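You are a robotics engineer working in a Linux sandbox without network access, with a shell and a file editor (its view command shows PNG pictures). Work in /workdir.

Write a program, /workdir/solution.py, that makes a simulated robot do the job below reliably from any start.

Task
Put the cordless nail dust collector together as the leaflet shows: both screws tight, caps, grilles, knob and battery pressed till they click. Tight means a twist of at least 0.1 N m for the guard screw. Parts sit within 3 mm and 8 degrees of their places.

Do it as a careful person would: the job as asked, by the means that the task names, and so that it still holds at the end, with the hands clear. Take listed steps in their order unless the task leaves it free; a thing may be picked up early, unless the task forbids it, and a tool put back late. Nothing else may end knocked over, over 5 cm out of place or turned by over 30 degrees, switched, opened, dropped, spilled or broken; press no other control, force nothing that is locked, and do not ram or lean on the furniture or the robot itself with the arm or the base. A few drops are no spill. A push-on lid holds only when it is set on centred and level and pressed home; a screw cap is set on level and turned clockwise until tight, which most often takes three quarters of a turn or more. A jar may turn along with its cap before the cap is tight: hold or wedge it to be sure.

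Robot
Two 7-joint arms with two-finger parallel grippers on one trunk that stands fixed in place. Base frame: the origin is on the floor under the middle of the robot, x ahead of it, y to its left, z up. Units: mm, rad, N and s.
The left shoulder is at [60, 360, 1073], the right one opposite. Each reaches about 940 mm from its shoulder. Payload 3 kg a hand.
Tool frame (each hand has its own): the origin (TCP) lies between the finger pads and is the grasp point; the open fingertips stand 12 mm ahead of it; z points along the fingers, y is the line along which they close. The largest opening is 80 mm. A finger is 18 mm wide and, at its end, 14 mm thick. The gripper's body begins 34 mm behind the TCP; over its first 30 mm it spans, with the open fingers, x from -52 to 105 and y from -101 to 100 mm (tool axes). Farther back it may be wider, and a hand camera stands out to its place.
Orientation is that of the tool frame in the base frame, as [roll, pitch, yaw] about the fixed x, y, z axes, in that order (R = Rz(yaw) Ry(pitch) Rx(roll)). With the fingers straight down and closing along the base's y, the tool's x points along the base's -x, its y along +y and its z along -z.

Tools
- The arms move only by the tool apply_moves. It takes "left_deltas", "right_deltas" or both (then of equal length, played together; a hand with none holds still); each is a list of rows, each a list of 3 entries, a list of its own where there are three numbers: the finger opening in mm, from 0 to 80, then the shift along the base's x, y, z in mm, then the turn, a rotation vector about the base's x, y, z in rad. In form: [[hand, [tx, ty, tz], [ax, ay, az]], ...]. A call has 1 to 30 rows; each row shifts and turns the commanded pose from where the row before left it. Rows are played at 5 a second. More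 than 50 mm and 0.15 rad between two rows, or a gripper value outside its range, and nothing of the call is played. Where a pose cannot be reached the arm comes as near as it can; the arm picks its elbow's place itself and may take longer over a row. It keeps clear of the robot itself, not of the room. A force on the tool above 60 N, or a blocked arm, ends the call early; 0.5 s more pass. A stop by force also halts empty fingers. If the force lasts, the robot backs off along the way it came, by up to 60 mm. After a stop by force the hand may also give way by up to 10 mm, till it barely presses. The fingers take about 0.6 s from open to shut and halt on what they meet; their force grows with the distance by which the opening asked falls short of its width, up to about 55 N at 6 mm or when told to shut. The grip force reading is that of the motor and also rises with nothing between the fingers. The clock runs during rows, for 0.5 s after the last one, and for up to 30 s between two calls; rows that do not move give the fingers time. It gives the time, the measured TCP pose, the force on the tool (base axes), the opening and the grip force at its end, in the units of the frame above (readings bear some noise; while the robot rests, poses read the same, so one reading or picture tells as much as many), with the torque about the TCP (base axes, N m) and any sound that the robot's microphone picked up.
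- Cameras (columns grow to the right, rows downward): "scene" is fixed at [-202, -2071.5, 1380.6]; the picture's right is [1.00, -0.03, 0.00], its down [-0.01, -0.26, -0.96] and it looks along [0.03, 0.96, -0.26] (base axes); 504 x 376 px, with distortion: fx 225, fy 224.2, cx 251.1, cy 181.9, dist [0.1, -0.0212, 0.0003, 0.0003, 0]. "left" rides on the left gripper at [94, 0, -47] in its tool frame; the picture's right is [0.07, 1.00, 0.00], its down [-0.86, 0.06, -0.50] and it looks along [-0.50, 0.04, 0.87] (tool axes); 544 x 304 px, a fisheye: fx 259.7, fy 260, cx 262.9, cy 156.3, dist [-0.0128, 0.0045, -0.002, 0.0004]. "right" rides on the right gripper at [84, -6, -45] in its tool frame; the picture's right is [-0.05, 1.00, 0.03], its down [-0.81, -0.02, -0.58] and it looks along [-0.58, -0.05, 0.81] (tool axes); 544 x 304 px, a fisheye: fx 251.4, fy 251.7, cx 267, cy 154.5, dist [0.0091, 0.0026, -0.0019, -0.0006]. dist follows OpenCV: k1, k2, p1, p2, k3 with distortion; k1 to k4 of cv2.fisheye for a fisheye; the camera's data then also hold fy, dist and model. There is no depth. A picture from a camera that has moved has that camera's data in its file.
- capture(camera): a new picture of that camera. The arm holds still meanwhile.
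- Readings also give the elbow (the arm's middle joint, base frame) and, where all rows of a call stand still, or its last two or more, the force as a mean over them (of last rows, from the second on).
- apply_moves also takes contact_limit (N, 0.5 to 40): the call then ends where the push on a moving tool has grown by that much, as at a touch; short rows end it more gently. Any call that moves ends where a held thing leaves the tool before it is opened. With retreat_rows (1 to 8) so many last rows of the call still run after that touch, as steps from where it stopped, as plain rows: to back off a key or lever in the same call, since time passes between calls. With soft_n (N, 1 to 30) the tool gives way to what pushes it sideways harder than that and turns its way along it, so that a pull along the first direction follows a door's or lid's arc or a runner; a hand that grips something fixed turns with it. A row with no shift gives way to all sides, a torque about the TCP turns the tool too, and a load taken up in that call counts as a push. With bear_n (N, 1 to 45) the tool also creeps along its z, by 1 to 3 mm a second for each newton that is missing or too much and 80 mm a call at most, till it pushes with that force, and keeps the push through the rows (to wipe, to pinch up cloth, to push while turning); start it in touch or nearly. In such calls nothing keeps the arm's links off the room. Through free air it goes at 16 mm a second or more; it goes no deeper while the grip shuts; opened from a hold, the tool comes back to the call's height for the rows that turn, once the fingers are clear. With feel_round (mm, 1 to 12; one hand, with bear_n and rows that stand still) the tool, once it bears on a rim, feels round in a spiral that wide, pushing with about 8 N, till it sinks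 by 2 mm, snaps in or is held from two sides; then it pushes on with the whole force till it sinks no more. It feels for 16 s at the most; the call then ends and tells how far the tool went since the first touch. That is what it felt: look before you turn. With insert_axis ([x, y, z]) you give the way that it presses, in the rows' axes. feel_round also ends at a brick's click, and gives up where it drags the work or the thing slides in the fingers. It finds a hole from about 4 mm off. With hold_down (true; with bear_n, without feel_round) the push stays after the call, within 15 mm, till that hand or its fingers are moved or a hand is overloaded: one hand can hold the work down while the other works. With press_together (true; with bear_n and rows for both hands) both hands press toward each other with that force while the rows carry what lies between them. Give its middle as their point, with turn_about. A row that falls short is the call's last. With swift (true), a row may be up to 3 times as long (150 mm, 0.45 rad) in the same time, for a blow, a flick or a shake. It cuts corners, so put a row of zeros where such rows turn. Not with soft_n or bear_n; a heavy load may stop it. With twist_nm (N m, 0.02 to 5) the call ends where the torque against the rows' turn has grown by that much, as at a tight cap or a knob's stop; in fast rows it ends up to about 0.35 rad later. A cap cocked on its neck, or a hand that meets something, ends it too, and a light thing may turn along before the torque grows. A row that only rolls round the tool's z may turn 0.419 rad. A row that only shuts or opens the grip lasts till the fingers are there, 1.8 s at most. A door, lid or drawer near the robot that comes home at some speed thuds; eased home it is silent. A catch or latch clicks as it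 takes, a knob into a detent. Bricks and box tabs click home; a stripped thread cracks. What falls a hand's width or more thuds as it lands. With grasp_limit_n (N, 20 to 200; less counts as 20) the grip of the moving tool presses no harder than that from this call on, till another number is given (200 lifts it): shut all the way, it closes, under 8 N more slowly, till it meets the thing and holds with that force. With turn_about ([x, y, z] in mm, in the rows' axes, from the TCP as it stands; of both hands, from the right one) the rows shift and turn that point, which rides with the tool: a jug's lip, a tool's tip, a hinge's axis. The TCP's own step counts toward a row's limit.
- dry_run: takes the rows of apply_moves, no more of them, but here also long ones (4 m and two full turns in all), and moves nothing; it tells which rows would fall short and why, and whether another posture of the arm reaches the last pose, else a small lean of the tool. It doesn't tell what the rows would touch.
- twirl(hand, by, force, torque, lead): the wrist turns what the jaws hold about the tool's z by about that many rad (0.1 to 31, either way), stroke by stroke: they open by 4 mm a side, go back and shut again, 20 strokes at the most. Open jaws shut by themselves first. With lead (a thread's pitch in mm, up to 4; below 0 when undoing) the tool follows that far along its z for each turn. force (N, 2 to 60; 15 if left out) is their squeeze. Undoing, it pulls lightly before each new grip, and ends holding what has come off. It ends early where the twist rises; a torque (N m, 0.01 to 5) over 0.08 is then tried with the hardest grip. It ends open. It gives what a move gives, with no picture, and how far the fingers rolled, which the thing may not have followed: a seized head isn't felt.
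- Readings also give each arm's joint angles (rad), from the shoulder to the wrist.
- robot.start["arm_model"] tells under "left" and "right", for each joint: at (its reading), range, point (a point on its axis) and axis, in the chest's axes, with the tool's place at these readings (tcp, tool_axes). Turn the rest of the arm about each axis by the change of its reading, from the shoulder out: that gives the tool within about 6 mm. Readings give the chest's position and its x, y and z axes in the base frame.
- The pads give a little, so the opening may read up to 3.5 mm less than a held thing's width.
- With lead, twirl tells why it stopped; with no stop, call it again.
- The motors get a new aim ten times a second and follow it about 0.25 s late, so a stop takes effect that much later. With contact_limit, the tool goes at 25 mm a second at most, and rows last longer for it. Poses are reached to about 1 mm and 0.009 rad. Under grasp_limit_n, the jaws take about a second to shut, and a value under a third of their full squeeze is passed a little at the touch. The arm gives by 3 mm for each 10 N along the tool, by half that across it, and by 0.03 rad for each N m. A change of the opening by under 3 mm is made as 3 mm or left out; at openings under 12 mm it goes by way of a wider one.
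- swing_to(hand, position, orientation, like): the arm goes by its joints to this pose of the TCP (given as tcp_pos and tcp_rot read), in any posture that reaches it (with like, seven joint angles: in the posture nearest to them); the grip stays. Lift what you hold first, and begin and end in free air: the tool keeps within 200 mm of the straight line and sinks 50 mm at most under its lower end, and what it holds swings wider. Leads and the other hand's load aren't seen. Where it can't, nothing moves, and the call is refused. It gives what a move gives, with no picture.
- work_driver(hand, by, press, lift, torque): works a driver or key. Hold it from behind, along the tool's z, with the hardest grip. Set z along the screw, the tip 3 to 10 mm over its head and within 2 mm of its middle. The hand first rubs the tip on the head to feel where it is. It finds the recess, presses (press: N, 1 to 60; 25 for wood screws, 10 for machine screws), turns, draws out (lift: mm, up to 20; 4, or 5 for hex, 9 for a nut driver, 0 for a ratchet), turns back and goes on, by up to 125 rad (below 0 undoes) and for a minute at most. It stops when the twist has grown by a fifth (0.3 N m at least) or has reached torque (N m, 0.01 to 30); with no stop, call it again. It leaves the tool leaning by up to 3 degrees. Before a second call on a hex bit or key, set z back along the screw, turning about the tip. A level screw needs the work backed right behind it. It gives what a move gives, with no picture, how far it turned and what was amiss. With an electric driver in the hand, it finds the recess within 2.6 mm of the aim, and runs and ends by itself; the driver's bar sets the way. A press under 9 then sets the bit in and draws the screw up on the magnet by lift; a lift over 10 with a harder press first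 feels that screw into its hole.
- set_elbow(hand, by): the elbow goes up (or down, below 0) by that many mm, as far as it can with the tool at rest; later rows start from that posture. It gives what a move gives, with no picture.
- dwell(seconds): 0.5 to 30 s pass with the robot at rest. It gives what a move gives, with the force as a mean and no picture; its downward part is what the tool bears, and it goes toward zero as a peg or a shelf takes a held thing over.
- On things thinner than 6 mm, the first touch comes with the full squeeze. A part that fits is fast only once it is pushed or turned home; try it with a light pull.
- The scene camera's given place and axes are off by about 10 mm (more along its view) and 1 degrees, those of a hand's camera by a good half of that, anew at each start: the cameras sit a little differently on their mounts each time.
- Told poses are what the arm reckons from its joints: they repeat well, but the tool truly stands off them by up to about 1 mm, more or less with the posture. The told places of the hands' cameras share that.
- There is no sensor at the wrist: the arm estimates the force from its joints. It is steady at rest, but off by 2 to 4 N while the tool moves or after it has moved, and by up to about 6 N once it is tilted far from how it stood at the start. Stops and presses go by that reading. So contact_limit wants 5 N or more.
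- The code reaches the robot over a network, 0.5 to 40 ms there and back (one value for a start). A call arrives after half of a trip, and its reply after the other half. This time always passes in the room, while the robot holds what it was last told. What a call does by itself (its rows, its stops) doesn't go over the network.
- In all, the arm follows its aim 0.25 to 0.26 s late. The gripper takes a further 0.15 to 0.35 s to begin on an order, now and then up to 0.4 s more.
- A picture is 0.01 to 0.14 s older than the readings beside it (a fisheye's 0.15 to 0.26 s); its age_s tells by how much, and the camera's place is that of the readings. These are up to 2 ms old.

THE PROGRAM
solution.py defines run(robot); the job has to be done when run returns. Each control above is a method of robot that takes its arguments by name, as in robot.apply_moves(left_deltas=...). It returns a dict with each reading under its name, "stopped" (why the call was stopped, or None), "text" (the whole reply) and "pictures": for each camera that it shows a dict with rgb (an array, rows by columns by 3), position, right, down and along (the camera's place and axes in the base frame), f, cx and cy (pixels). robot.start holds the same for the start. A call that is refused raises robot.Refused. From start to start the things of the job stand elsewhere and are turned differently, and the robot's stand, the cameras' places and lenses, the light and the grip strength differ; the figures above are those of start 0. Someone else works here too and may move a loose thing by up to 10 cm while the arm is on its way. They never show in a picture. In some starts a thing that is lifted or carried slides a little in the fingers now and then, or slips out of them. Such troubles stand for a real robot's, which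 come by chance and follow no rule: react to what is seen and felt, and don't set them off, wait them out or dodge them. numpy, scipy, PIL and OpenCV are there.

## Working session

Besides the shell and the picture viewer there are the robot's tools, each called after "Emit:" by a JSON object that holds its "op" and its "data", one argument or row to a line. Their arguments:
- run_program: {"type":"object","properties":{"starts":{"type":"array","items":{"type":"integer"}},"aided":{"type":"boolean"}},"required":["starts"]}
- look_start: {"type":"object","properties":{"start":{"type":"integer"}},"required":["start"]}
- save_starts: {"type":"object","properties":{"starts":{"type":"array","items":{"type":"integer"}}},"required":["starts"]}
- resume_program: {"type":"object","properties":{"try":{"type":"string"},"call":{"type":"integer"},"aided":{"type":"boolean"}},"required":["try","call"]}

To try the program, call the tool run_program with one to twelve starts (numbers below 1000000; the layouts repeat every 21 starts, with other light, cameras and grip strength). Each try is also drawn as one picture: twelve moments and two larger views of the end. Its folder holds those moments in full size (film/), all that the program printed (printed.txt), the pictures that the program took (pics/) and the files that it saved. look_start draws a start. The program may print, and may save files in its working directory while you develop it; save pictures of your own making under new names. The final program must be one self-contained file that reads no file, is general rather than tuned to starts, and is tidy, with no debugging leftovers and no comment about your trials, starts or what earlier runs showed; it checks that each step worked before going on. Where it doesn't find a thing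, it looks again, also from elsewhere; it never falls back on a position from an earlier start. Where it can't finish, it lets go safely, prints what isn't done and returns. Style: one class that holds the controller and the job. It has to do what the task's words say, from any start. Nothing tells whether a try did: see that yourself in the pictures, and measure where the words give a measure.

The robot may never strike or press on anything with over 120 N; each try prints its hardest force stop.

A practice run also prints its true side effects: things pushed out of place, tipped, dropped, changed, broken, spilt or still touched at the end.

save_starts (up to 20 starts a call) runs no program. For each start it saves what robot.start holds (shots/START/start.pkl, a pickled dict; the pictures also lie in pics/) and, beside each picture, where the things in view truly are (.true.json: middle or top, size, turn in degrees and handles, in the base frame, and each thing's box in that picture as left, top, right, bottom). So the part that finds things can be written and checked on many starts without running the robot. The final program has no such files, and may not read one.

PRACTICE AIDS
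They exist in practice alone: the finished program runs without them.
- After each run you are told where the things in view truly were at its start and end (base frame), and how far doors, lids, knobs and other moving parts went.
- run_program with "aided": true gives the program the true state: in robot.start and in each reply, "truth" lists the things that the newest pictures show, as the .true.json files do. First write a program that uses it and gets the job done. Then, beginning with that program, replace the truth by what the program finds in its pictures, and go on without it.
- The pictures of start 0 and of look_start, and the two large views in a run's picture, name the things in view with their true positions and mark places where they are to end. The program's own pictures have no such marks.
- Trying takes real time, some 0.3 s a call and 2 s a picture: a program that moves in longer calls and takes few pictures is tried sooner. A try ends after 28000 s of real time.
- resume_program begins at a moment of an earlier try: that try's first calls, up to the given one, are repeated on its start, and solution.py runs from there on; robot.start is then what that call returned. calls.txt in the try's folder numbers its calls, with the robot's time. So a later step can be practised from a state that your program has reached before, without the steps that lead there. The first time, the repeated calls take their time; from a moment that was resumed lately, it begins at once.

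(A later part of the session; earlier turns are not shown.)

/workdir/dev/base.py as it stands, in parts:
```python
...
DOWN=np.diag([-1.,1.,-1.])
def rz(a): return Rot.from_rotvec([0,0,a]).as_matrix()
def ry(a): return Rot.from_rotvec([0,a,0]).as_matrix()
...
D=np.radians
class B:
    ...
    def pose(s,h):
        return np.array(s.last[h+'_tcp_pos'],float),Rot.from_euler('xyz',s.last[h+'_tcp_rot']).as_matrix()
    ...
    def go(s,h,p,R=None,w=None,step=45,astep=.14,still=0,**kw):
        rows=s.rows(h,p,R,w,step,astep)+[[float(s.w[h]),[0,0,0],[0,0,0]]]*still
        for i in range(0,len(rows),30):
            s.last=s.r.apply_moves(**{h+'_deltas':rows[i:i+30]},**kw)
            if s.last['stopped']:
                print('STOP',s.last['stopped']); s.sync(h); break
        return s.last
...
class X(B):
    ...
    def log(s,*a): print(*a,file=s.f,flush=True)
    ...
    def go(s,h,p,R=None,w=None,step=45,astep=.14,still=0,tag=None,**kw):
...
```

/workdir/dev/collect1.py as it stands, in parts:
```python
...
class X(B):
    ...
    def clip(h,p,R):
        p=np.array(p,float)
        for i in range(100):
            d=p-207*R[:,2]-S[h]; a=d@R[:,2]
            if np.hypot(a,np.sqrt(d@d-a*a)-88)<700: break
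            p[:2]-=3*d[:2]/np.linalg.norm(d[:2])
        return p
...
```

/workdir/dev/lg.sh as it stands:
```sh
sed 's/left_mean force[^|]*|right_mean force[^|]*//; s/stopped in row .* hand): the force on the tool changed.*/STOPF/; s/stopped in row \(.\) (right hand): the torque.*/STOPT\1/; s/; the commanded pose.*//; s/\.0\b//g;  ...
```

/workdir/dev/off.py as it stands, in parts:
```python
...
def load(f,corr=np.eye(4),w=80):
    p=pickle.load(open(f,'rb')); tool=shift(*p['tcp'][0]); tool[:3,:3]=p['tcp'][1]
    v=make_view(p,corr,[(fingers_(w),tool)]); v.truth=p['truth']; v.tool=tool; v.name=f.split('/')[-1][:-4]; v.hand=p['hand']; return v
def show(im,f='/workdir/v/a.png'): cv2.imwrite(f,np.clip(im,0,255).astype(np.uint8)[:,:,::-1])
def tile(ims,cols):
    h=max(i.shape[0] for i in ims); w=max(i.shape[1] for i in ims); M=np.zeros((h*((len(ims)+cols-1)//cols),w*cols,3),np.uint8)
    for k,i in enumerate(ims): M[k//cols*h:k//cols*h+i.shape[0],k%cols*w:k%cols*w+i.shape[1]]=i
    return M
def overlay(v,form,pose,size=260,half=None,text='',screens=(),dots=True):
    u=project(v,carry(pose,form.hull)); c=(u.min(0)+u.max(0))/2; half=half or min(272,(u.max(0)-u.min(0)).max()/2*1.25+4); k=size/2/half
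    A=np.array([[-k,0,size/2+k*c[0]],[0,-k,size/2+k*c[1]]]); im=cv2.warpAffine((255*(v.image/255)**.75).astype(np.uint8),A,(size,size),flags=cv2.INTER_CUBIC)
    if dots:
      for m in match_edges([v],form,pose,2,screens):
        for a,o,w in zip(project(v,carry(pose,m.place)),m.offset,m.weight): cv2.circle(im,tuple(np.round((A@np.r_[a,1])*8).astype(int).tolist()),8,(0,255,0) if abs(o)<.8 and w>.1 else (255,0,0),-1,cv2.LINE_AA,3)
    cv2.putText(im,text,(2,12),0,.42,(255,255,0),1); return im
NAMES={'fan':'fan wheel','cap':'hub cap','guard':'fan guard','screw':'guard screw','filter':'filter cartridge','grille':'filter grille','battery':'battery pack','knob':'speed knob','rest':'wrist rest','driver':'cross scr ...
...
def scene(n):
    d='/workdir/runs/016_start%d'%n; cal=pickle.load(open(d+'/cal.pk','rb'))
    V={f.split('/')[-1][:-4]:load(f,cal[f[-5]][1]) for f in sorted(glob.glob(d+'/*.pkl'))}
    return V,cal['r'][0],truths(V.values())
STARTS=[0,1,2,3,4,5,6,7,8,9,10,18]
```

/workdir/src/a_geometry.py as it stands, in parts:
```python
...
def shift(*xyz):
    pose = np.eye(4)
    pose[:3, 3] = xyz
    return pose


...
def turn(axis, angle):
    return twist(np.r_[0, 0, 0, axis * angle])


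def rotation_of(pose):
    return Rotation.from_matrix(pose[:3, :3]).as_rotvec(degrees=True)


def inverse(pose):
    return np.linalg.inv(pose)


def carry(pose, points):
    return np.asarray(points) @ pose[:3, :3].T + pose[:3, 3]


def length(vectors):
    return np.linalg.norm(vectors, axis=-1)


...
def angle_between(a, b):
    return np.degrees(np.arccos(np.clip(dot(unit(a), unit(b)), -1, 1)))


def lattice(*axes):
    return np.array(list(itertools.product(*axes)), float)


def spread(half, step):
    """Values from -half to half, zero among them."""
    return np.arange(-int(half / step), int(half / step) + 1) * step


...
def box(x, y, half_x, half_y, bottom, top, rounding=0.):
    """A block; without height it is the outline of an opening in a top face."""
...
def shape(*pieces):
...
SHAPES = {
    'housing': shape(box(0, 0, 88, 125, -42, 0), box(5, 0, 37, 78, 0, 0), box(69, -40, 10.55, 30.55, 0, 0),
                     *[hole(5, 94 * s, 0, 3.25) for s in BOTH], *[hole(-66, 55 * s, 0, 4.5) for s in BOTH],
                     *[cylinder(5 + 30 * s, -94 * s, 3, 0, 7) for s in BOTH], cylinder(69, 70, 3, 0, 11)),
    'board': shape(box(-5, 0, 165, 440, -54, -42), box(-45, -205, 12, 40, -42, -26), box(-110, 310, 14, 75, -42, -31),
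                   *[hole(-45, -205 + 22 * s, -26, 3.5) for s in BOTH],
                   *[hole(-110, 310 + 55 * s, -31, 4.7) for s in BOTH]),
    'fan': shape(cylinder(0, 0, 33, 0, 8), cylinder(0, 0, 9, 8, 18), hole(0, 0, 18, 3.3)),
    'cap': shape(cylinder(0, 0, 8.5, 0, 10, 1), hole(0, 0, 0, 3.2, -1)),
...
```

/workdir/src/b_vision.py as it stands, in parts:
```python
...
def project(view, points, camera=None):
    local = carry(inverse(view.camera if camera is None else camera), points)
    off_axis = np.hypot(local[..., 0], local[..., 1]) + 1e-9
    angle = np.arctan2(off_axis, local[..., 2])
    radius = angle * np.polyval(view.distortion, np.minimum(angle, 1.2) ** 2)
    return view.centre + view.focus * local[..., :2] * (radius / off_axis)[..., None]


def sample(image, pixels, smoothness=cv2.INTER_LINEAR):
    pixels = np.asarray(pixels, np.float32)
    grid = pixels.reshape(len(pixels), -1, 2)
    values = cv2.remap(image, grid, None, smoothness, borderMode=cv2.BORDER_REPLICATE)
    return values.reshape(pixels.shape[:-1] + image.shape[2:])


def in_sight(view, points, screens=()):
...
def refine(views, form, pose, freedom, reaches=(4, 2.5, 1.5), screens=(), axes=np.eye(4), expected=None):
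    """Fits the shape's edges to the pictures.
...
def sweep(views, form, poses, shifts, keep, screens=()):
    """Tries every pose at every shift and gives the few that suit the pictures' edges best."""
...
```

View /workdir/v/a.png

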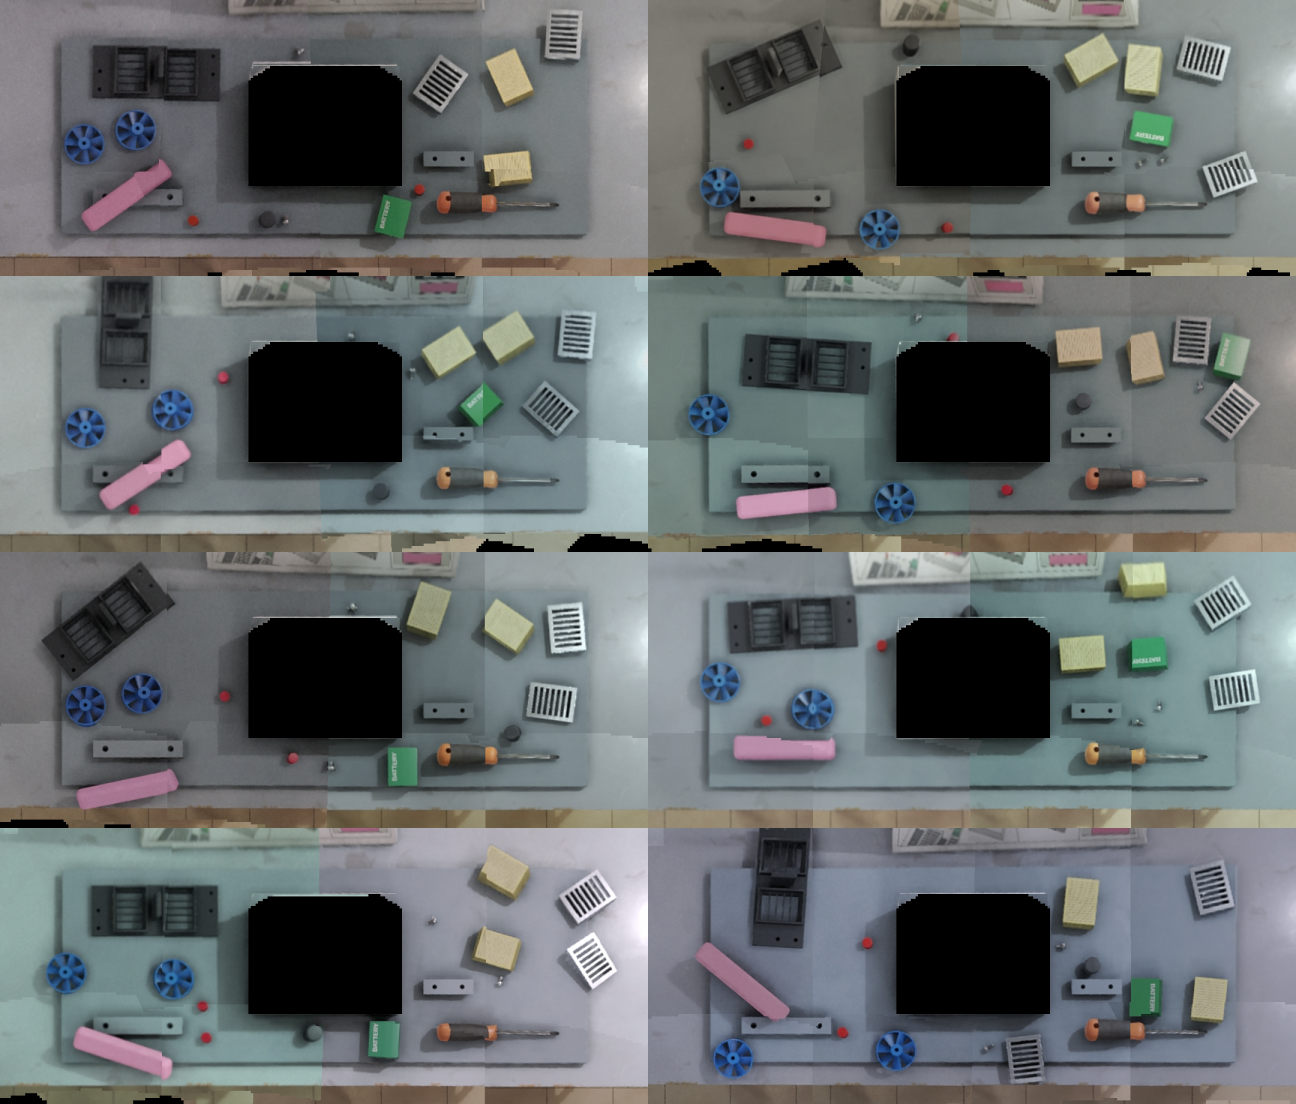

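```bash
cd /workdir && cat > dev/t6.py <<'E'
exec(open('/workdir/dev/off.py').read())
from collections import defaultdict
R=defaultdict(list)
for n in STARTS:
    V,H,T=scene(n)
    for v in V.values():
        if v.name[0] not in 's': continue
        P=carry(H,lattice(spread(150,12),spread(430,12),[-42])); P=P[in_sight(v,P,[(SHAPES['housing'],H)])]
        g=np.median(np.log(sample(v.image,project(v,P))+8),0)
        for t in T:
            for k,nm in NAMES.items():
                if nm==t['name'] and k not in('board','leaflet'):
                    c=np.array([t['centre']],float); c[0,2]=t['foot_top_z'][1]-3
                    if k=='driver': c+=92*np.array([[-np.cos(np.radians(t['yaw'])),-np.sin(np.radians(t['yaw'])),0]]); c[0,2]-=10
                    if k=='housing': c=carry(H,[[-55,-100 if v.hand=='right' else 100,0]])
                    if in_sight(v,c,[(SHAPES['housing'],H@shift(0,0,-1))])[0] and length(c[0]-v.camera[:3,3])<400:
                        r=max(1,.25*min(t['size'][:2])*250/length(c[0]-v.camera[:3,3])) if k!='housing' else 4
                        u=project(v,c)+lattice(spread(r,r/2),spread(r,r/2)); q=np.median(np.log(sample(v.image,u)+8),0)-g
                        z=q@np.exp(2j*np.pi*np.arange(3)/3); R[k].append((np.degrees(np.angle(z)),abs(z),q.mean()))
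for k,a in R.items():
    a=np.array(a); print(k,len(a),*[np.percentile(a[:,i],[1,10,50,90,99]) for i in range(3)])
print(T[0])
E
python dev/t6.py
```

```text
guard 29 [-90.89 -31.91  17.95  52.77 136.82] [0.   0.01 0.05 0.07 0.12] [-1.16 -1.03 -0.86 -0.66 -0.6 ]
fan 78 [-160.49 -155.49 -149.75 -143.69 -140.02] [0.48 0.58 0.71 0.86 0.98] [-0.63 -0.54 -0.42 -0.27 -0.2 ]
rest 31 [-25.49 -21.27 -15.44  -7.11  -3.54] [0.26 0.3  0.33 0.38 0.41] [0.08 0.13 0.3  0.38 0.4 ]
cap 64 [-18.98 -13.86  -1.56   4.27  12.81] [0.54 0.8  1.17 1.41 1.59] [-0.66 -0.6  -0.4  -0.14  0.09]
housing 81 [-1.67  8.35 23.   31.91 38.13] [0.05 0.07 0.11 0.13 0.16] [0.23 0.34 0.48 0.61 0.73]
filter 71 [26.83 31.25 41.29 45.76 46.53] [0.21 0.25 0.3  0.35 0.36] [0.13 0.19 0.35 0.48 0.61]
battery 39 [ 82.23 108.75 135.7  147.17 153.03] [0.06 0.15 0.49 0.65 0.69] [-0.44 -0.37 -0.14  0.27  0.46]
driver 26 [ 9.83 16.76 26.76 36.58 42.73] [0.13 0.15 0.43 0.83 0.96] [-0.64 -0.57 -0.32 -0.07 -0.05]
screw 65 [-141.7   -24.6     7.62   31.01   54.02] [0.01 0.02 0.05 0.09 0.11] [-0.56 -0.37 -0.1   0.13  0.2 ]
grille 53 [-58.61 -24.43  -0.23  28.73 113.95] [0.02 0.03 0.06 0.1  0.11] [-0.6  -0.28  0.08  0.4   0.55]
knob 33 [-75.11 -52.18 -17.1   24.1   82.13] [0.01 0.02 0.04 0.06 0.07] [-0.76 -0.65 -0.49 -0.17  0.03]
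{'name': 'fan guard', 'centre': [839.0, 240.0, 739.0], 'size': [212.0, 86.0, 24.0], 'yaw': 74.0, 'tilt': 0, 'foot_top_z': [727.0, 751.0]}
```

```bash
cd /workdir && cat > dev/t7.py <<'E'
exec(open('/workdir/dev/off.py').read())
V,H,T=scene(8)
print([t for t in T if 'leaflet' in t['name']],H[:3,3])
s=cv2.imread('shots/8/pics/000_scene.png')[:,:,::-1]
show(tile([V['o_r'].image[::-1,::-1].astype(np.uint8),V['c3_r'].image[::-1,::-1].astype(np.uint8),V['c1_l'].image[::-1,::-1].astype(np.uint8),cv2.resize(s[130:206,310:446],None,fx=4,fy=4,interpolation=cv2.INTER_CUBIC)],2))
E
python dev/t7.py; ls runs/016_start8/film
```

```text
[{'name': 'dust collector leaflet', 'centre': [1012.0, -66.0, 854.0], 'size': [420.0, 193.0, 265.0], 'yaw': -87.0, 'tilt': 0, 'foot_top_z': [721.0, 986.0]}] [729.82 -66.85 776.91]
00_0s.png
01_7s.png
02_7s.png
03_12s.png
04_20s.png
05_26s.png
06_26s.png
07_33s.png
08_39s.png
09_44s.png
10_44s.png
11_48s.png
```

View /workdir/v/a.png

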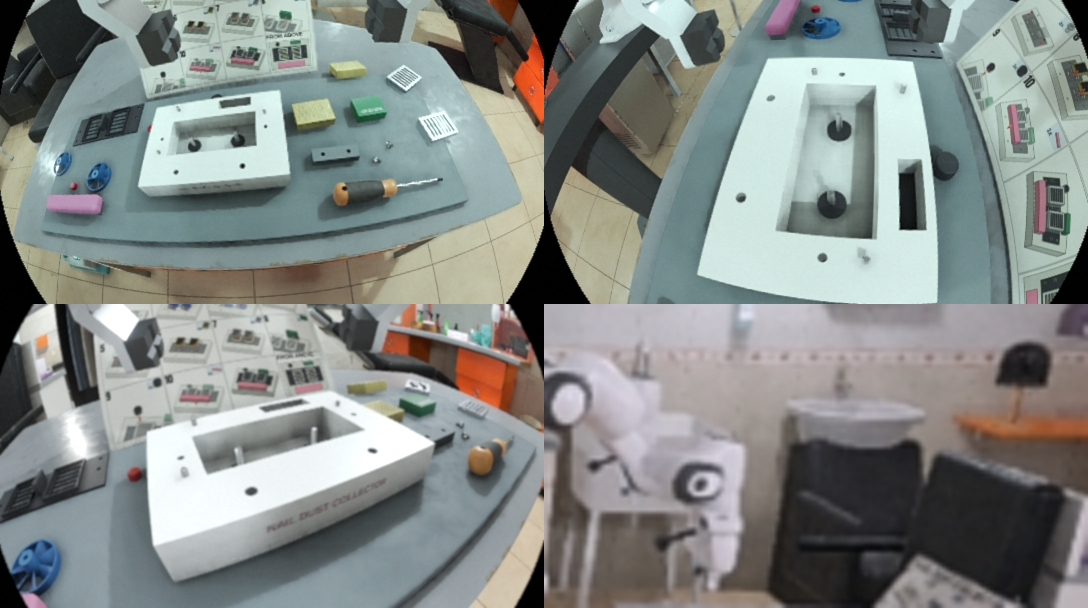

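```bash
cd /workdir && python - <<'E'
s=open('src/a_geometry.py').read()
s=s.replace("""    'fan': shape(""","""    'leaflet': shape(box(160, 0, 160, 210, -6, 0)),
    'fan': shape(""")
open('src/a_geometry.py','w').write(s)
E
cat > dev/t8.py <<'E'
exec(open('/workdir/dev/off.py').read())
ims=[]
for n in STARTS:
    V,H,T=scene(n); t0=time.time(); vs=[V[k] for k in ('o_r','o_l','s1_r','s2_l','c3_r','c0_r')]
    scr=[(SHAPES['housing'],H)]
    b=refine([v for v in V.values() if v.name[0] in 'so'],SHAPES['board'],H,(3,3,1,.05,.05,1),screens=scr,axes=H)
    form=SHAPES['leaflet']
    poses=[H@shift(200,y,-50)@turn(Z,a)@turn(Y,-55) for y in spread(140,70) for a in spread(16,2)]
    g=sweep(vs[:4],form,poses,lattice(spread(36,2),spread(36,3),[0]),6,scr)
    r=max([refine(vs,form,p,(10,10,1,.1,1,3),screens=scr) for p in g],key=lambda r:r.evidence)
    t=[t for t in T if 'leaflet' in t['name']][0]; d=inverse(H)@b.pose
    print(n,d[:3,3],'%.2f %.2f'%(rotation_of(d)[2],b.share),'| %.2f'%r.share,carry(r.pose,form.middle)-t['centre'],(inverse(H)@r.pose)[:3,3],Rotation.from_matrix(r.pose[:3,:3]).as_euler('xyz',degrees=True)-[0,0,t['yaw']+90],'%.1f'%(time.time()-t0))
    P=carry(r.pose,np.stack(np.meshgrid(np.arange(340,-20,-1.5),np.arange(230,-230,-1.5),[0.],indexing='ij'),-1)[:,:,0]); v=V['c1_r']
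    ims.append(sample(v.image,project(v,P)).astype(np.uint8))
show(tile(ims,4))
E
python dev/t8.py
```

```text
0 [ 0.07  0.27 -0.7 ] 0.22 0.70 | 0.66 [-1.67  1.31 -0.25] [176.97   2.23 -50.42] [ -0.6  -55.37   0.11] 0.8
1 [ 0.81 -0.04 -0.12] -0.10 0.59 | 0.69 [-1.81 -1.19 -0.71] [203.83  -8.34 -47.86] [  0.37 -54.25  -0.32] 0.8
2 [ 0.32  0.53 -1.38] 0.22 0.58 | 0.70 [-6.66  2.78  3.07] [204.23 -50.65 -53.61] [  0.06 -58.22   0.43] 0.8
3 [ 0.41  0.39 -0.14] -0.17 0.60 | 0.60 [ 2.66  1.41 -3.78] [215.6  -50.35 -50.9 ] [  1.38 -54.36   0.25] 0.8
4 [-0.31  1.1  -0.17] 0.12 0.52 | 0.64 [-6.33  2.96  3.29] [192.11 -58.22 -52.89] [  0.29 -58.12   0.53] 0.8
5 [ 0.61  0.52 -1.75] 0.13 0.60 | 0.68 [-4.38 -2.61  4.32] [184.65 -41.13 -50.86] [ -0.79 -56.8    0.12] 0.8
6 [-0.25  0.29  0.25] 0.17 0.57 | 0.74 [-3.53  0.68  1.65] [191.35  97.04 -48.57] [ -0.19 -55.18  -0.26] 0.8
7 [ 0.74 -0.48 -1.09] -0.17 0.63 | 0.69 [-0.63 -1.79 -0.95] [193.91 -12.45 -45.93] [  0.41 -53.5   -0.82] 0.8
8 [ 0.24  0.1  -1.74] 0.09 0.50 | 0.75 [-5.1   0.34  5.81] [184.66  -8.37 -48.53] [  0.02 -55.88  -0.  ] 0.8
9 [-0.05 -0.13  0.15] 0.04 0.59 | 0.69 [-6.18  0.14  5.21] [203.21  91.04 -49.33] [  0.19 -55.4    0.14] 0.8
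10 [ 0.26 -0.06 -0.29] -0.03 0.62 | 0.63 [ 3.64 -2.31 -4.07] [197.57 -77.76 -48.62] [  1.78 -53.32  -0.57] 0.8
18 [ 0.4  -0.3  -1.42] -0.03 0.47 | 0.74 [-2.82  4.89  1.24] [213.66 108.96 -51.38] [  0.55 -56.58  -0.05] 0.8
```

View /workdir/v/a.png

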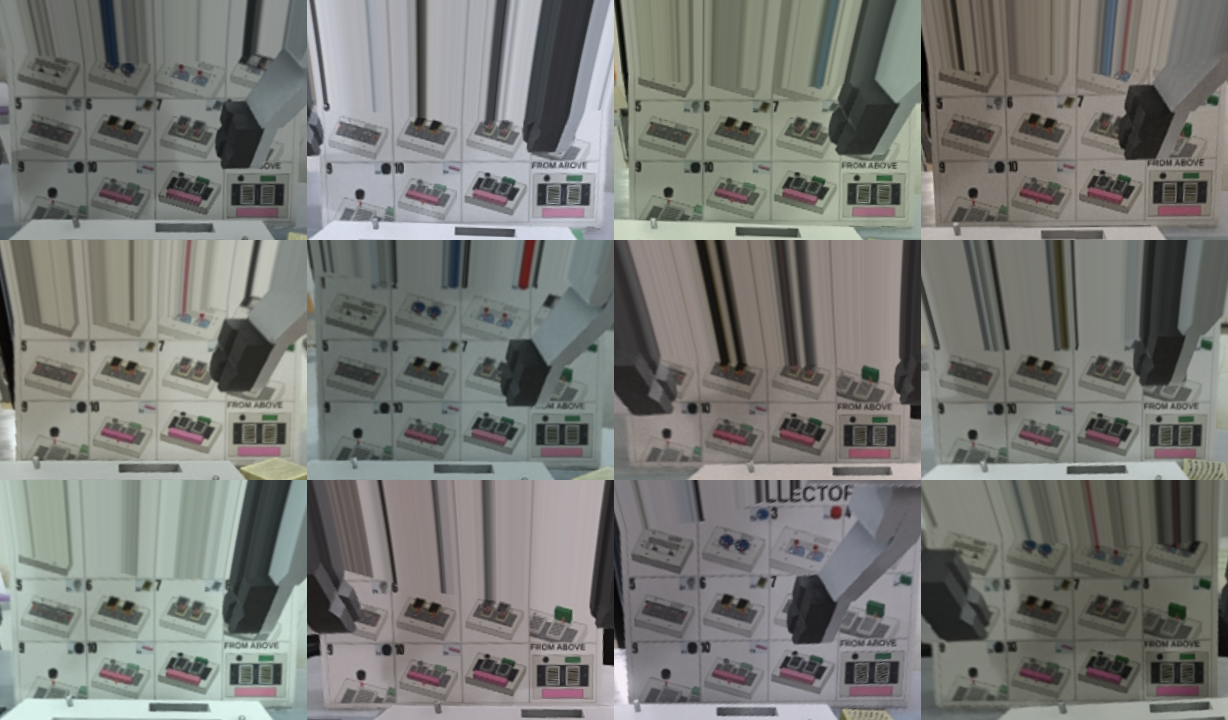

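```bash
cd /workdir && cat > src/c_finding.py <<'E'


# ---------------------------------------------------------------- finding the parts

BOARD, TABLE = -42., -54.
PLAN_CELL = 1.5
PLAN = lattice(spread(300, PLAN_CELL) + 30, spread(600, PLAN_CELL), [BOARD + 6]).reshape(401, 801, 3)
UPRIGHT = [np.eye(4)]
ATTITUDES = {
    'driver': [turn(Y, 90)],
    'rest': [turn(Y, a) for a in (0, 33, -33, 90, -90, 180)],
    'fan': UPRIGHT,
    'battery': UPRIGHT + [turn(Y, 90), turn(X, 90)],
    'filter': UPRIGHT,
    'guard': UPRIGHT,
    'grille': UPRIGHT,
    'cap': UPRIGHT + [turn(Y, 180), turn(Y, 90)],
    'knob': UPRIGHT + [turn(Y, 180), turn(Y, 90)],
    'screw': [turn(Y, 74), turn(Y, 180)],
}
ROUND = ('fan', 'cap', 'knob', 'screw', 'driver')
PAIRS = ('fan', 'cap', 'screw', 'filter', 'grille')
TINTS = {'fan': (-150, .45), 'cap': (-2, .8), 'rest': (-15, .25), 'filter': (41, .22), 'battery': (135, .25),
         'driver': (28, .6)}
BREADTH = {'driver': 26, 'rest': 34, 'fan': 60, 'battery': 40, 'filter': 50, 'guard': 86, 'grille': 50, 'cap': 17,
           'knob': 26, 'screw': 11}


def blur(image, sigma):
    return cv2.GaussianBlur(np.asarray(image, np.float32), (0, 0), sigma)


def cover(view, things, border):
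    """The pixels that the things fill, with a border in pixels."""
    mask = np.zeros(view.image.shape[:2], np.uint8)
    for form, pose in things:
        for solid in form.solids:
            corners = np.clip(project(view, carry(pose, solid.hull)), -2000, 2000)
            cv2.fillConvexPoly(mask, cv2.convexHull(corners.round().astype(np.int32)), 1)
    return cv2.dilate(mask, np.ones((2 * border + 1,) * 2, np.uint8))


def balance(view, board, things):
    """Gives the view its colours as logarithms, measured against the board's grey."""
    points = carry(board, lattice(spread(150, 10), spread(430, 10), [BOARD]))
    pixels = project(view, points[in_sight(view, points)])
    view.colour = np.log(blur(view.image, .7) + 8)
    bare = pixels[sample(cover(view, things, 2), pixels) == 0] if len(pixels) else pixels
    view.colour -= np.median(sample(view.colour, bare) if len(bare) > 30 else view.colour.reshape(-1, 3), 0)


def tint(kind, colour):
    """From 0 to 1: how much the colours are that of the kind of part."""
    chroma = colour @ np.exp(2j * np.pi * np.arange(3) / 3).astype(np.complex64)
    if kind not in TINTS:
        return np.clip(2 - np.abs(chroma) / .15, 0, 1)
    hue, strength = TINTS[kind]
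    chroma = chroma * np.exp(-1j * np.radians(hue)) / strength
    return np.clip(chroma.real - 1.3 * np.abs(chroma.imag), 0, 1) * np.clip(3.2 - chroma.real, 0, 1)


def cue(kind, colour):
    """A map that peaks where a part of the kind may lie, from colours laid out on the board's plane."""
    size, light, match = BREADTH[kind] / PLAN_CELL, colour.mean(-1), tint(kind, colour)
    if kind in TINTS:
        return blur(match, .3 * size)
    if kind == 'guard':
        return blur(np.clip(-light, 0, .9) * match, .3 * size)
    if kind == 'knob':
        light = blur(light, .15 * size)
        disc = cv2.getStructuringElement(cv2.MORPH_ELLIPSE, (int(.9 * size) * 2 + 1,) * 2)
        return 2 * blur(cv2.morphologyEx(light, cv2.MORPH_BLACKHAT, disc) * match, .2 * size)
    across, down = np.gradient(light)
    xx, yy, xy = (blur(a * b * match, .3 * size) for a, b in ((across, across), (down, down), (across, down)))
    striped = np.hypot(xx - yy, 2 * xy)
    if kind == 'grille':
        return 4 * np.sqrt(striped)
    return 6 * np.sqrt(np.maximum(xx + yy - striped, 0))


def likely_spots(kind, views, board, things, count, near=None):
    """The most promising places for a part of the kind, apart from the things already known."""
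    total, weights = np.zeros((2,) + PLAN.shape[:2], np.float32)
    points = carry(board, PLAN)
    for view in views:
        if not hasattr(view, 'plan'):
            balance(view, board, things)
            pixels, ray = project(view, points), view.camera[:3, 3] - points
            inside = ((pixels > 4) & (pixels < np.array(view.image.shape[1::-1]) - 5)).all(-1)
            view.plan = Record(pixels=pixels, colour=sample(view.colour, pixels), cues={},
                               weight=inside * (length(pixels - view.centre) < 250) * (ray[..., 2] * 9e4 / length(ray) ** 3) ** 2)
        if kind not in view.plan.cues:
            view.plan.cues[kind] = cue(kind, view.plan.colour)
        free = 1 - sample(cover(view, [*things, *view.screens], 1), view.plan.pixels)
        weight = view.plan.weight * blur(free, .2 * min(BREADTH[kind], 30) / PLAN_CELL) ** 8
        total += weight * view.plan.cues[kind]
        weights += weight
    merit = total / (weights + .05)
    if near is not None:
        merit *= length(points[..., :2] - near[:2]) < 150
    peaks = np.argwhere((merit >= cv2.dilate(merit, np.ones((9, 9), np.uint8))) & (merit > max(.08, .25 * merit.max())))
    return [points[i, j] for i, j in sorted(peaks, key=lambda p: -merit[p[0], p[1]])[:count]]


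def best_views(views, point, count):
    seeing = [v for v in views if in_sight(v, point[None])[0]]
    return sorted(seeing, key=lambda v: length(v.camera[:3, 3] - point))[:count]


def nearby(things, point, distance):
    return [(form, pose) for form, pose in things if length(carry(pose, form.hull) - point).min() < distance]


def purity(kind, views, pose, things):
    """From 0 to 1: how well the colours inside the part's outline suit its kind."""
    values = []
    for view in views:
        inside = cover(view, [(SHAPES[kind], pose)], 0) > cover(view, [*things, *view.screens], 0)
        values.append(tint(kind, view.colour[inside]))
    values = np.concatenate(values)
    return values.sum() / (len(values) + 5)


def examine(kind, views, board, things, spot):
    """The best fit of a part of the kind at the spot, over all the ways in which it can lie."""
    form, views = SHAPES[kind], best_views(views, spot, 5)
    things = nearby(things, spot, form.radius + 60)
    poses, step = [], min(20, 260 / form.radius)
    for attitude in ATTITUDES[kind]:
        standing = abs(attitude[2, 2]) > .99
        for yaw in [0] if standing and kind in ROUND else np.arange(0, 360 if kind in ROUND else 180, step):
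            pose = turn(Z, yaw) @ attitude
            middle, lowest = carry(pose, form.middle), carry(pose, form.hull)[:, 2].min()
            poses.append(shift(*(spot - middle)[:2], board[2, 3] + BOARD - lowest) @ pose)
    span = spread(6 + .12 * form.radius, 1.2 + .008 * form.radius)
    heights = (TABLE - BOARD, 0) if form.radius < 20 else (TABLE - BOARD, -5, 0)
    fits = []
    for pose in sweep(views[:3], form, poses, lattice(span, span, heights), 4, things):
        fit = refine(views, form, pose, (4, 4, 1, 2, 2, 10) if form.radius < 20 else (4, 4, 3, 6, 6, 6), screens=things)
        fit.purity = purity(kind, views[:2], fit.pose, things)
        fit.merit = fit.evidence
        fits.append(fit)
    return max(fits, key=lambda fit: fit.merit)
E
cat > dev/t9.py <<'E'
exec(open('/workdir/dev/off.py').read())
def fixtures(V,H):
    vs=[V[k] for k in ('o_r','o_l','s1_r','s2_l','c3_r','c0_r')]; scr=[(SHAPES['housing'],H)]; form=SHAPES['leaflet']
    poses=[H@shift(200,y,-50)@turn(Z,a)@turn(Y,-55) for y in spread(140,70) for a in spread(16,2)]
    g=sweep(vs[:4],form,poses,lattice(spread(36,2),spread(36,3),[0]),6,scr)
    r=max([refine(vs,form,p,(10,10,1,.1,1,3),screens=scr) for p in g],key=lambda r:r.evidence)
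    return scr+[(form,r.pose),(shape(*SHAPES['board'].solids[1:]),H)]
ims=[]
for n in map(int,sys.argv[1:]):
    V,H,T=scene(n); things=fixtures(V,H); views=list(V.values()); out=[]; found=[]
    for kind in ATTITUDES:
        for k in range(1+(kind in PAIRS)):
            t0=time.time(); spots=likely_spots(kind,views,H,things,2 if SHAPES[kind].radius>20 else 5); t1=time.time()
            fits=[examine(kind,views,H,things,s) for s in spots]
            if not fits: print(n,kind,'none'); continue
            i=int(np.argmax([f.merit for f in fits])); f=fits[i]; c=carry(f.pose,SHAPES[kind].middle)
            t=min([t for t in T if t['name']==NAMES[kind]],key=lambda t:length(c-t['centre']))
            print(n,kind,i,np.array([g.share for g in fits]),'%.2f'%f.purity,(c-t['centre']).round(1),'tilt %.0f/%d'%(angle_between(f.pose[:3,2],Z),t['tilt']),'%.1f %.1f'%(t1-t0,time.time()-t1))
            ims.append(overlay(best_views(views,c,1)[0],SHAPES[kind],f.pose,200,text='%d %s'%(n,kind)))
            things.append((SHAPES[kind],f.pose)); found.append((kind,f.pose))
    pickle.dump((found,things[1][1]),open('runs/016_start%d/found.pk'%n,'wb'))
show(tile(ims,5))
E
python dev/t9.py 0
```

```text
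0 driver 1 [0.27 0.44] 0.38 [-0.2  4.4 -2. ] tilt 87/0 1.1 4.9
0 rest 0 [0.55 0.55] 0.95 [ 0.2 -0.  -1.6] tilt 91/90 0.3 6.4
0 fan 0 [0.71 0.72] 0.90 [-0.2  0.6 -2. ] tilt 3/0 0.3 0.1
0 fan 0 [0.72 0.23] 0.88 [-1.5 -0.2 -1.8] tilt 2/0 0.1 0.1
0 battery 0 [0.8] 0.51 [0.3 0.1 0.6] tilt 90/90 0.3 0.6
0 filter 1 [0.09 0.14] 1.00 [-290.   481.6    1.1] tilt 7/0 0.3 0.5
0 filter 1 [0.09 0.3 ] 0.99 [-282.   298.3  -12.8] tilt 3/0 0.1 0.5
0 guard 1 [0.62 0.62] 1.00 [-0.1  0.  -2.6] tilt 0/0 0.4 6.3
0 grille 0 [0.77 0.48] 1.00 [-0.6 -0.1  0.2] tilt 1/0 0.5 1.5
0 grille 0 [0.47 0.42] 1.00 [-8.3  1.3 -2.3] tilt 11/20 0.1 1.4
0 cap 0 [0.85 0.8 ] 0.93 [ 0.1 -0.  -1.8] tilt 2/0 0.3 0.3
0 cap 0 [0.8  0.51 0.59 0.35] 0.89 [ 0.3 -0.8 -1.4] tilt 0/0 0.1 0.6
0 knob 2 [0.46 0.44 0.77 0.23 0.2 ] 0.99 [-0.7  0.   0.2] tilt 2/0 0.6 0.7
0 screw 4 [0.63 0.48 0.37 0.31 0.43] 0.97 [-4.6  1.7  1.8] tilt 175/74 0.3 0.7
0 screw 1 [0.63 0.48 0.37 0.31 0.35] 0.94 [-194.5    9.7   -8.6] tilt 179/74 0.1 0.6
```

View /workdir/v/a.png

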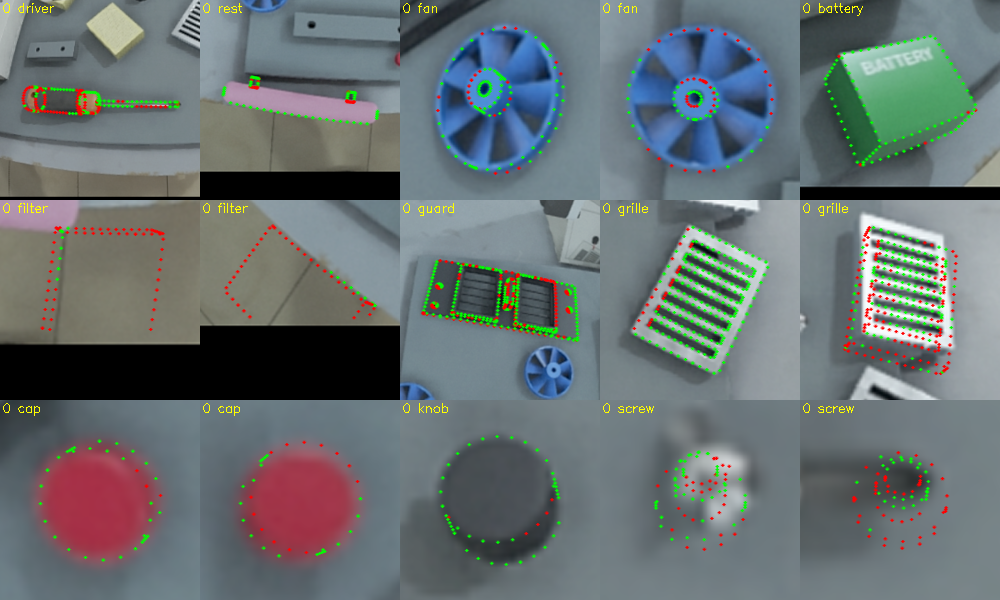

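```bash
cd /workdir && cat > dev/t10.py <<'E'
exec(open('/workdir/dev/off.py').read())
# closest pictures of a kind in all runs
ims=[]
L=[]
for f in glob.glob('runs/*/*.pkl'):
    p=pickle.load(open(f,'rb'))
    if isinstance(p,dict) and p.get('truth') and p.get('hand') in('left','right'):
        for t in p['truth']: L.append((length(np.array(p['position'])-t['centre']),t['name'],f,t))
for kind in sys.argv[2:]:
    for d,_,f,t in sorted([l for l in L if l[1]==NAMES[kind]],key=lambda l:l[0])[:int(sys.argv[1])]:
        v=load(f); r=length(np.array(t['size']))/2
        ims.append(overlay(v,shape(box(0,0,1,1,-1,1)),shift(*t['centre']),300,half=min(200,(r+7)*255/d),text='%s %d'%(f[5:-4],d),dots=False))
show(tile(ims,4))
E
python dev/t10.py 4 screw driver rest
```

```text
(no output)
```

View /workdir/v/a.png

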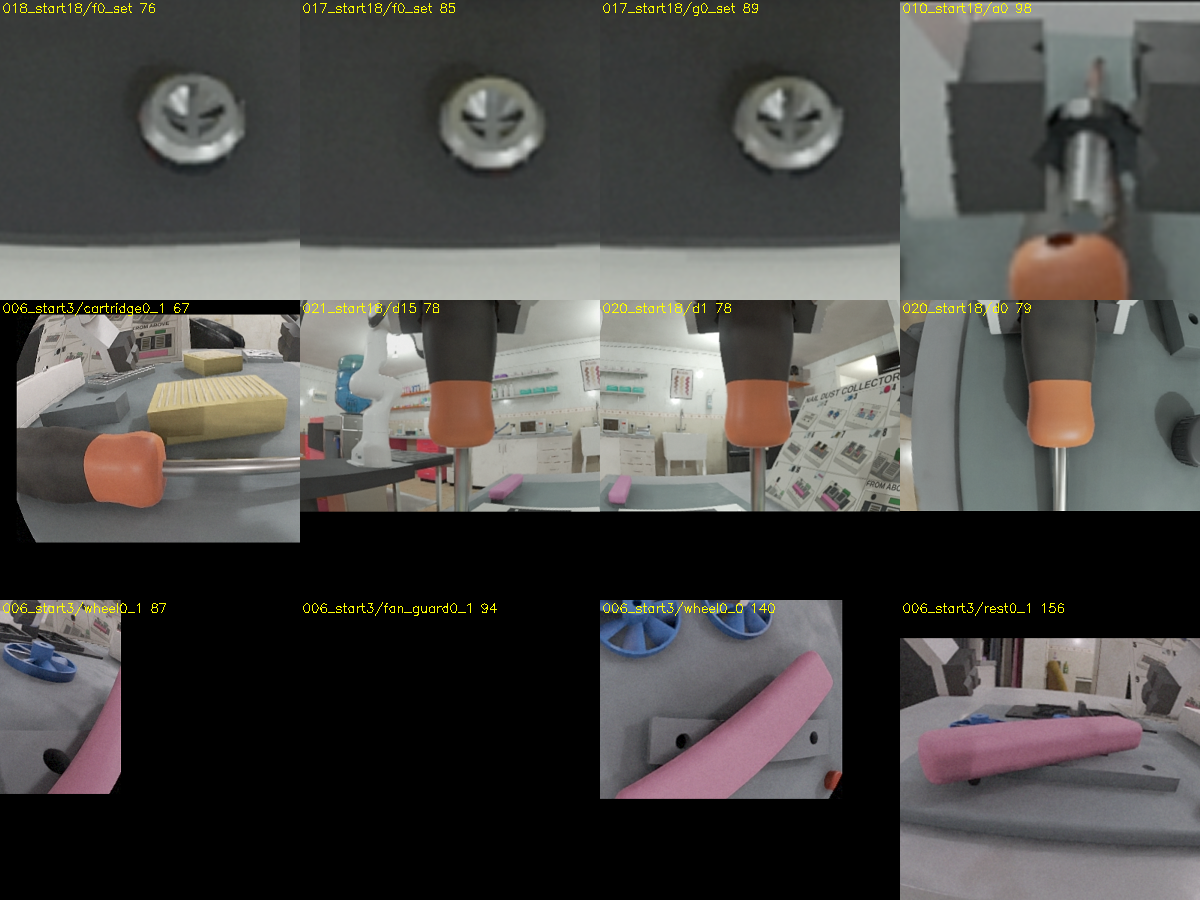

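```bash
cd /workdir && python - <<'E'
import pickle,numpy as np
s=pickle.load(open('shots/0/start.pkl','rb'))
m=s['arm_model']['right']
print(type(m), m.keys() if isinstance(m,dict) else '')
for j in m['joints']: print(np.degrees(j['range']).round())
E
cp dev/base.py solution.py; cat >> solution.py <<'E'
def run(robot):
    b=X(robot); h='right'; b.go('left',[420,450,1050],DOWN)
    az=20; d=np.array([np.cos(D(az)),np.sin(D(az)),0])
    for phi in (50,60,90):
      for r in (680,835):
        p=np.array([60,-360,950.])+r*d
        b.go(h,np.array([60,-360,1000.])+500*d,rz(D(az))@DOWN)
        R=lambda a:rz(D(az+a))@ry(D(-phi))@DOWN
        b.go(h,p,R(0)); b.log('phi',phi,'r',r)
        for a in (30,60,30,0,-30,-60,0):
            t=b.last['time_s']; o=b.go(h,p,R(a),astep=.09); q,Q=b.pose(h)
            b.log(a,'%.1f'%(o['time_s']-t),np.degrees(o[h+'_joint angles'] if h+'_joint angles' in o else o[h+'_joint_angles']).round().astype(int),np.linalg.norm(q-p).round(1),'reach' if 'out of reach' in o['text'] else '')
E
```

```text
<class 'dict'> dict_keys(['at', 'range', 'point', 'axis', 'slides', 'tcp', 'tool_axes'])Traceback (most recent call last):
  File "<stdin>", line 5, in <module>
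KeyError: 'joints'
```

Emit:
{"op": "run_program", "data": {
  "starts": [15],
  "aided": true
}}

```text
start 15: the program ran to its end; ended at 99 s after 55 calls; force stops 0; side effects: none; picture: runs/024_start15/film.png
truly, at the start (base frame, mm): fan guard middle [825.0, 268.0, 734.0], turned -79.0 degrees; fan wheel middle [663.0, 389.0, 731.0], turned 34.0 degrees; filter cartridge middle [795.0, -214.0, 732.0], turned 26.0 degrees; fan wheel middle [702.0, 248.0, 731.0], turned -161.0 degrees; filter cartridge middle [915.0, -323.0, 732.0], turned 177.0 degrees; wrist rest middle [593.0, 45.0, 739.0], turned 97.0 degrees; hub cap middle [661.0, 127.0, 727.0], turned 137.0 degrees; filter grille middle [928.0, -434.0, 728.0], turned -60.0 degrees; hub cap middle [880.0, 124.0, 727.0], turned -89.0 degrees; filter grille middle [805.0, -474.0, 726.0], turned 155.0 degrees; speed knob middle [744.0, -327.0, 730.0], turned 144.0 degrees; battery pack middle [817.0, -297.0, 745.0], turned 104.0 degrees; cross screwdriver middle [678.0, -328.0, 738.0], turned -85.0 degrees; dust collector housing middle [770.0, -28.0, 749.0], turned -85.0 degrees; dust collector board middle [765.0, -29.0, 724.0], turned -85.0 degrees
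truly, at the end (base frame, mm): fan guard middle [825.0, 268.0, 734.0], turned -79.0 degrees; fan wheel middle [663.0, 389.0, 731.0], turned 34.0 degrees; filter cartridge middle [795.0, -214.0, 732.0], turned 26.0 degrees; fan wheel middle [702.0, 248.0, 731.0], turned -161.0 degrees; filter cartridge middle [915.0, -323.0, 732.0], turned 177.0 degrees; wrist rest middle [593.0, 45.0, 739.0], turned 97.0 degrees; hub cap middle [661.0, 127.0, 727.0], turned 137.0 degrees; filter grille middle [928.0, -434.0, 728.0], turned -60.0 degrees; hub cap middle [880.0, 124.0, 727.0], turned -89.0 degrees; filter grille middle [805.0, -474.0, 726.0], turned 155.0 degrees; speed knob middle [744.0, -327.0, 730.0], turned 144.0 degrees; battery pack middle [817.0, -297.0, 745.0], turned 104.0 degrees; dust collector housing middle [770.0, -28.0, 749.0], turned -85.0 degrees; dust collector board middle [765.0, -29.0, 724.0], turned -85.0 degrees; cross screwdriver middle [678.0, -328.0, 738.0], turned -85.0 degrees; dust collector leaflet middle [1054.0, 29.0, 843.0], turned -86.0 degrees
```

```bash
cd /workdir && sh dev/lg.sh $(ls -d runs/*_start15 | tail -1)/log.txt | cut -c1-200
```

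```text
phi 50 r 680
30 2.4 [-42  51  57 116 -67  -1   7] 0.9 
60 2.5 [-54  82  81 109 -51  36 -47] 0.6 
30 2.5 [-43  52  58 116 -67   0   6] 1.1 
0 1.9 [ 28  27 -12 126 -13 -23  14] 0.8 
-30 1.8 [ 79  45 -55 121  34  -6  19] 1 
-60 1.8 [ 92  73 -76 110  37  31  54] 0.9 
0 3.7 [ 27  27  -9 126 -10 -23  11] 0.7 
phi 50 r 835
30 1.9 [-19  63  51  82 -26  12 -31] 1 
60 1.7 [-21  78  69  63 -23  47 -67] 1.3 
30 1.7 [-20  63  52  82 -28  12 -30] 0.6 
0 1.8 [ 17  47   1  87 -16  -4  14] 1.1 
-30 2.4 [ 53  57 -43  83   0  10  48] 0.9 
-60 1.7 [ 57  70 -56  64   4  45  75] 0.5 
0 3 [ 17  47   1  87 -14  -5  12] 1.1 
phi 60 r 680
30 1.7 [ -98  -58  105  120  133   68 -109] 1.5 
60 1.9 [-114  -60  106  109  118   96 -121] 1 
30 1.7 [ -98  -58  105  120  133   68 -109] 1.2 
0 1.7 [-90 -62 107 117 144  34 -93] 1.1 
-30 1.9 [-99 -58 122  99 136  -9 -73] 1.2 
-60 3.5 [-84 -88  99 110  46  32  54] 0.8 
STOP t 62.7 [699.5, -127.1, 951.6] F [-0.2, 1.9, 1.5] M -0.01 w 80 0 right hand out of reach, approached as far as the arm can: row 11 (row 11: joint 6 at its end (1 is at the shoulder); short by 1 mm
0 2.8 [-116  -41  133  127   -2  -33   35] 1.7 reach
phi 60 r 835
30 1.8 [-133  -55  137   80  115   46 -103] 1.2 
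60 1.7 [-145  -64  135   62  106   77 -107] 0.8 
30 1.7 [-131  -56  134   80  117   47 -103] 1.3 
0 1.7 [-124  -61  134   75  122   14  -85] 1.3 
-30 1.9 [-110  -84  109   79   69   13   13] 1.1 
-60 1.9 [-114  -89   99   65   30   45   69] 1 
0 3.2 [-153  -52  165   86  -25  -20   32] 2 
STOP t 83.7 [773.8, -98.9, 961] F [0.3, 1.4, 0.9] M -0.05 w 80 0 right hand out of reach, approached as far as the arm can: row 2 (row 2: joint 6, 7 at its end (1 is at the shoulder); short by 9 mm an
STOP t 85 [753, -106.8, 958.3] F [1, 0.8, -0.2] M 0.12 w 80 0.1 right hand out of reach, approached as far as the arm can: row 2 (row 2: joint 6 at its end (1 is at the shoulder); short by 4 mm and 0.
phi 90 r 680
STOP t 85.9 [751, -107.6, 958.1] F [0.2, 1.6, -0.1] M 0.11 w 80 0 right hand out of reach, approached as far as the arm can: row 1 (row 1: joint 6 at its end (1 is at the shoulder); short by 5 mm and 
30 0.9 [-145  -38  158  113  -18  -33   25] 56.2 reach
STOP t 86.7 [750.5, -108.8, 958] F [0.2, 1.4, -0.1] M -0.02 w 80 0 right hand out of reach, approached as far as the arm can: row 1 (row 1: joint 3, 6 at its end (1 is at the shoulder); short by 3 mm 
60 0.8 [-150  -37  164  114  -17  -33   21] 55.4 reach
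STOP t 87.4 [750.4, -108.3, 958] F [0, 1.3, 0.1] M -0.11 w 80 0.1 right hand out of reach, approached as far as the arm can: row 1 (row 1: joint 3, 6 at its end (1 is at the shoulder); short by 7 mm a
30 0.7 [-150  -37  164  114  -17  -33   21] 55.4 reach
STOP t 88.1 [748.1, -108.3, 958.1] F [0.6, 1.7, 0] M -0.21 w 80 0.1 right hand out of reach, approached as far as the arm can: row 1 (row 1: joint 3, 6 at its end (1 is at the shoulder); short by 7 mm
0 0.7 [-150  -37  164  114  -17  -33   21] 53.3 reach
STOP t 88.8 [747.4, -109.3, 958.8] F [0.2, 1.8, -0.1] M -0.12 w 80 0.1 right hand out of reach, approached as far as the arm can: row 1 (row 1: joint 3, 6 at its end (1 is at the shoulder); short by 5
-30 0.7 [-149  -37  163  115  -16  -33   20] 52.4 reach
STOP t 89.5 [746.1, -109.6, 958.7] F [0.8, 2.1, -0.3] M -0.1 w 80 0 right hand out of reach, approached as far as the arm can: row 1 (row 1: joint 3, 6 at its end (1 is at the shoulder); short by 2 mm
-60 0.7 [-147  -37  162  115  -14  -33   20] 51.1 reach
STOP t 90.2 [746.2, -109.9, 958.5] F [0.7, 2.1, -0.5] M -0.08 w 80 0 right hand out of reach, approached as far as the arm can: row 1 (row 1: joint 3, 6 at its end (1 is at the shoulder); short by 9 m
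0 0.7 [-147  -37  162  115  -14  -33   20] 51.1 reach
STOP t 91.5 [689.1, -131.3, 969.5] F [0.1, 1.6, -0.9] M 0 w 80 0.1 right hand out of reach, approached as far as the arm can: row 3 (row 3: joint 3 at its end (1 is at the shoulder); short by 25 mm an
STOP t 92.9 [747.6, -108.9, 963.4] F [0.7, 2.8, 0.1] M -0.16 w 80 0 right hand out of reach, approached as far as the arm can: row 3 (row 3: joint 3, 6 at its end (1 is at the shoulder); short by 20 m
phi 90 r 835
STOP t 93.7 [748.5, -108.9, 963.1] F [1, 2.7, -0.2] M -0.16 w 80 0 right hand out of reach, approached as far as the arm can: row 1 (row 1: joint 3, 6 at its end (1 is at the shoulder); short by 11 mm
30 0.8 [-148  -37  163  115  -12  -32   18] 103 reach
STOP t 94.4 [749.3, -108.4, 963.8] F [1.4, 2.8, 0] M -0.07 w 80 0 right hand out of reach, approached as far as the arm can: row 1 (row 1: joint 3, 6 at its end (1 is at the shoulder); short by 7 mm a
60 0.7 [-149  -37  164  115  -13  -32   18] 102.2 reach
STOP t 95.1 [749, -108.4, 963.5] F [1.4, 3, -0.2] M -0.14 w 80 0 right hand out of reach, approached as far as the arm can: row 1 (row 1: joint 3, 6 at its end (1 is at the shoulder); short by 13 mm a
30 0.7 [-149  -37  164  115  -13  -32   18] 102.4 reach
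STOP t 95.8 [749, -108.4, 963.5] F [1.5, 2.9, -0.2] M -0.11 w 80 0 right hand out of reach, approached as far as the arm can: row 1 (row 1: joint 3, 6 at its end (1 is at the shoulder); short by 17 mm
0 0.7 [-149  -37  164  115  -13  -32   18] 102.4 reach
STOP t 96.5 [750.5, -107.7, 963.8] F [0.9, 2.9, -0.4] M -0.11 w 80 0.1 right hand out of reach, approached as far as the arm can: row 1 (row 1: joint 3, 6 at its end (1 is at the shoulder); short by 1
-30 0.7 [-148  -37  163  114  -12  -33   18] 100.8 reach
STOP t 98.2 [759, -105.3, 963.7] F [0.9, 2.5, 0.1] M -0.06 w 80 0.1 right hand out of reach, approached as far as the arm can: row 2 (row 2: joint 3, 6 at its end (1 is at the shoulder); short by 7 mm
-60 1.7 [-145  -39  164  113    4  -33    8] 92.1 reach
STOP t 98.9 [761, -104.1, 963.9] F [0.5, 2.6, 0.3] M -0.07 w 80 0.1 right hand out of reach, approached as far as the arm can: row 1 (row 1: joint 3, 6 at its end (1 is at the shoulder); short by 13 m
0 0.7 [-145  -39  164  112    4  -32    8] 89.8 reach
```

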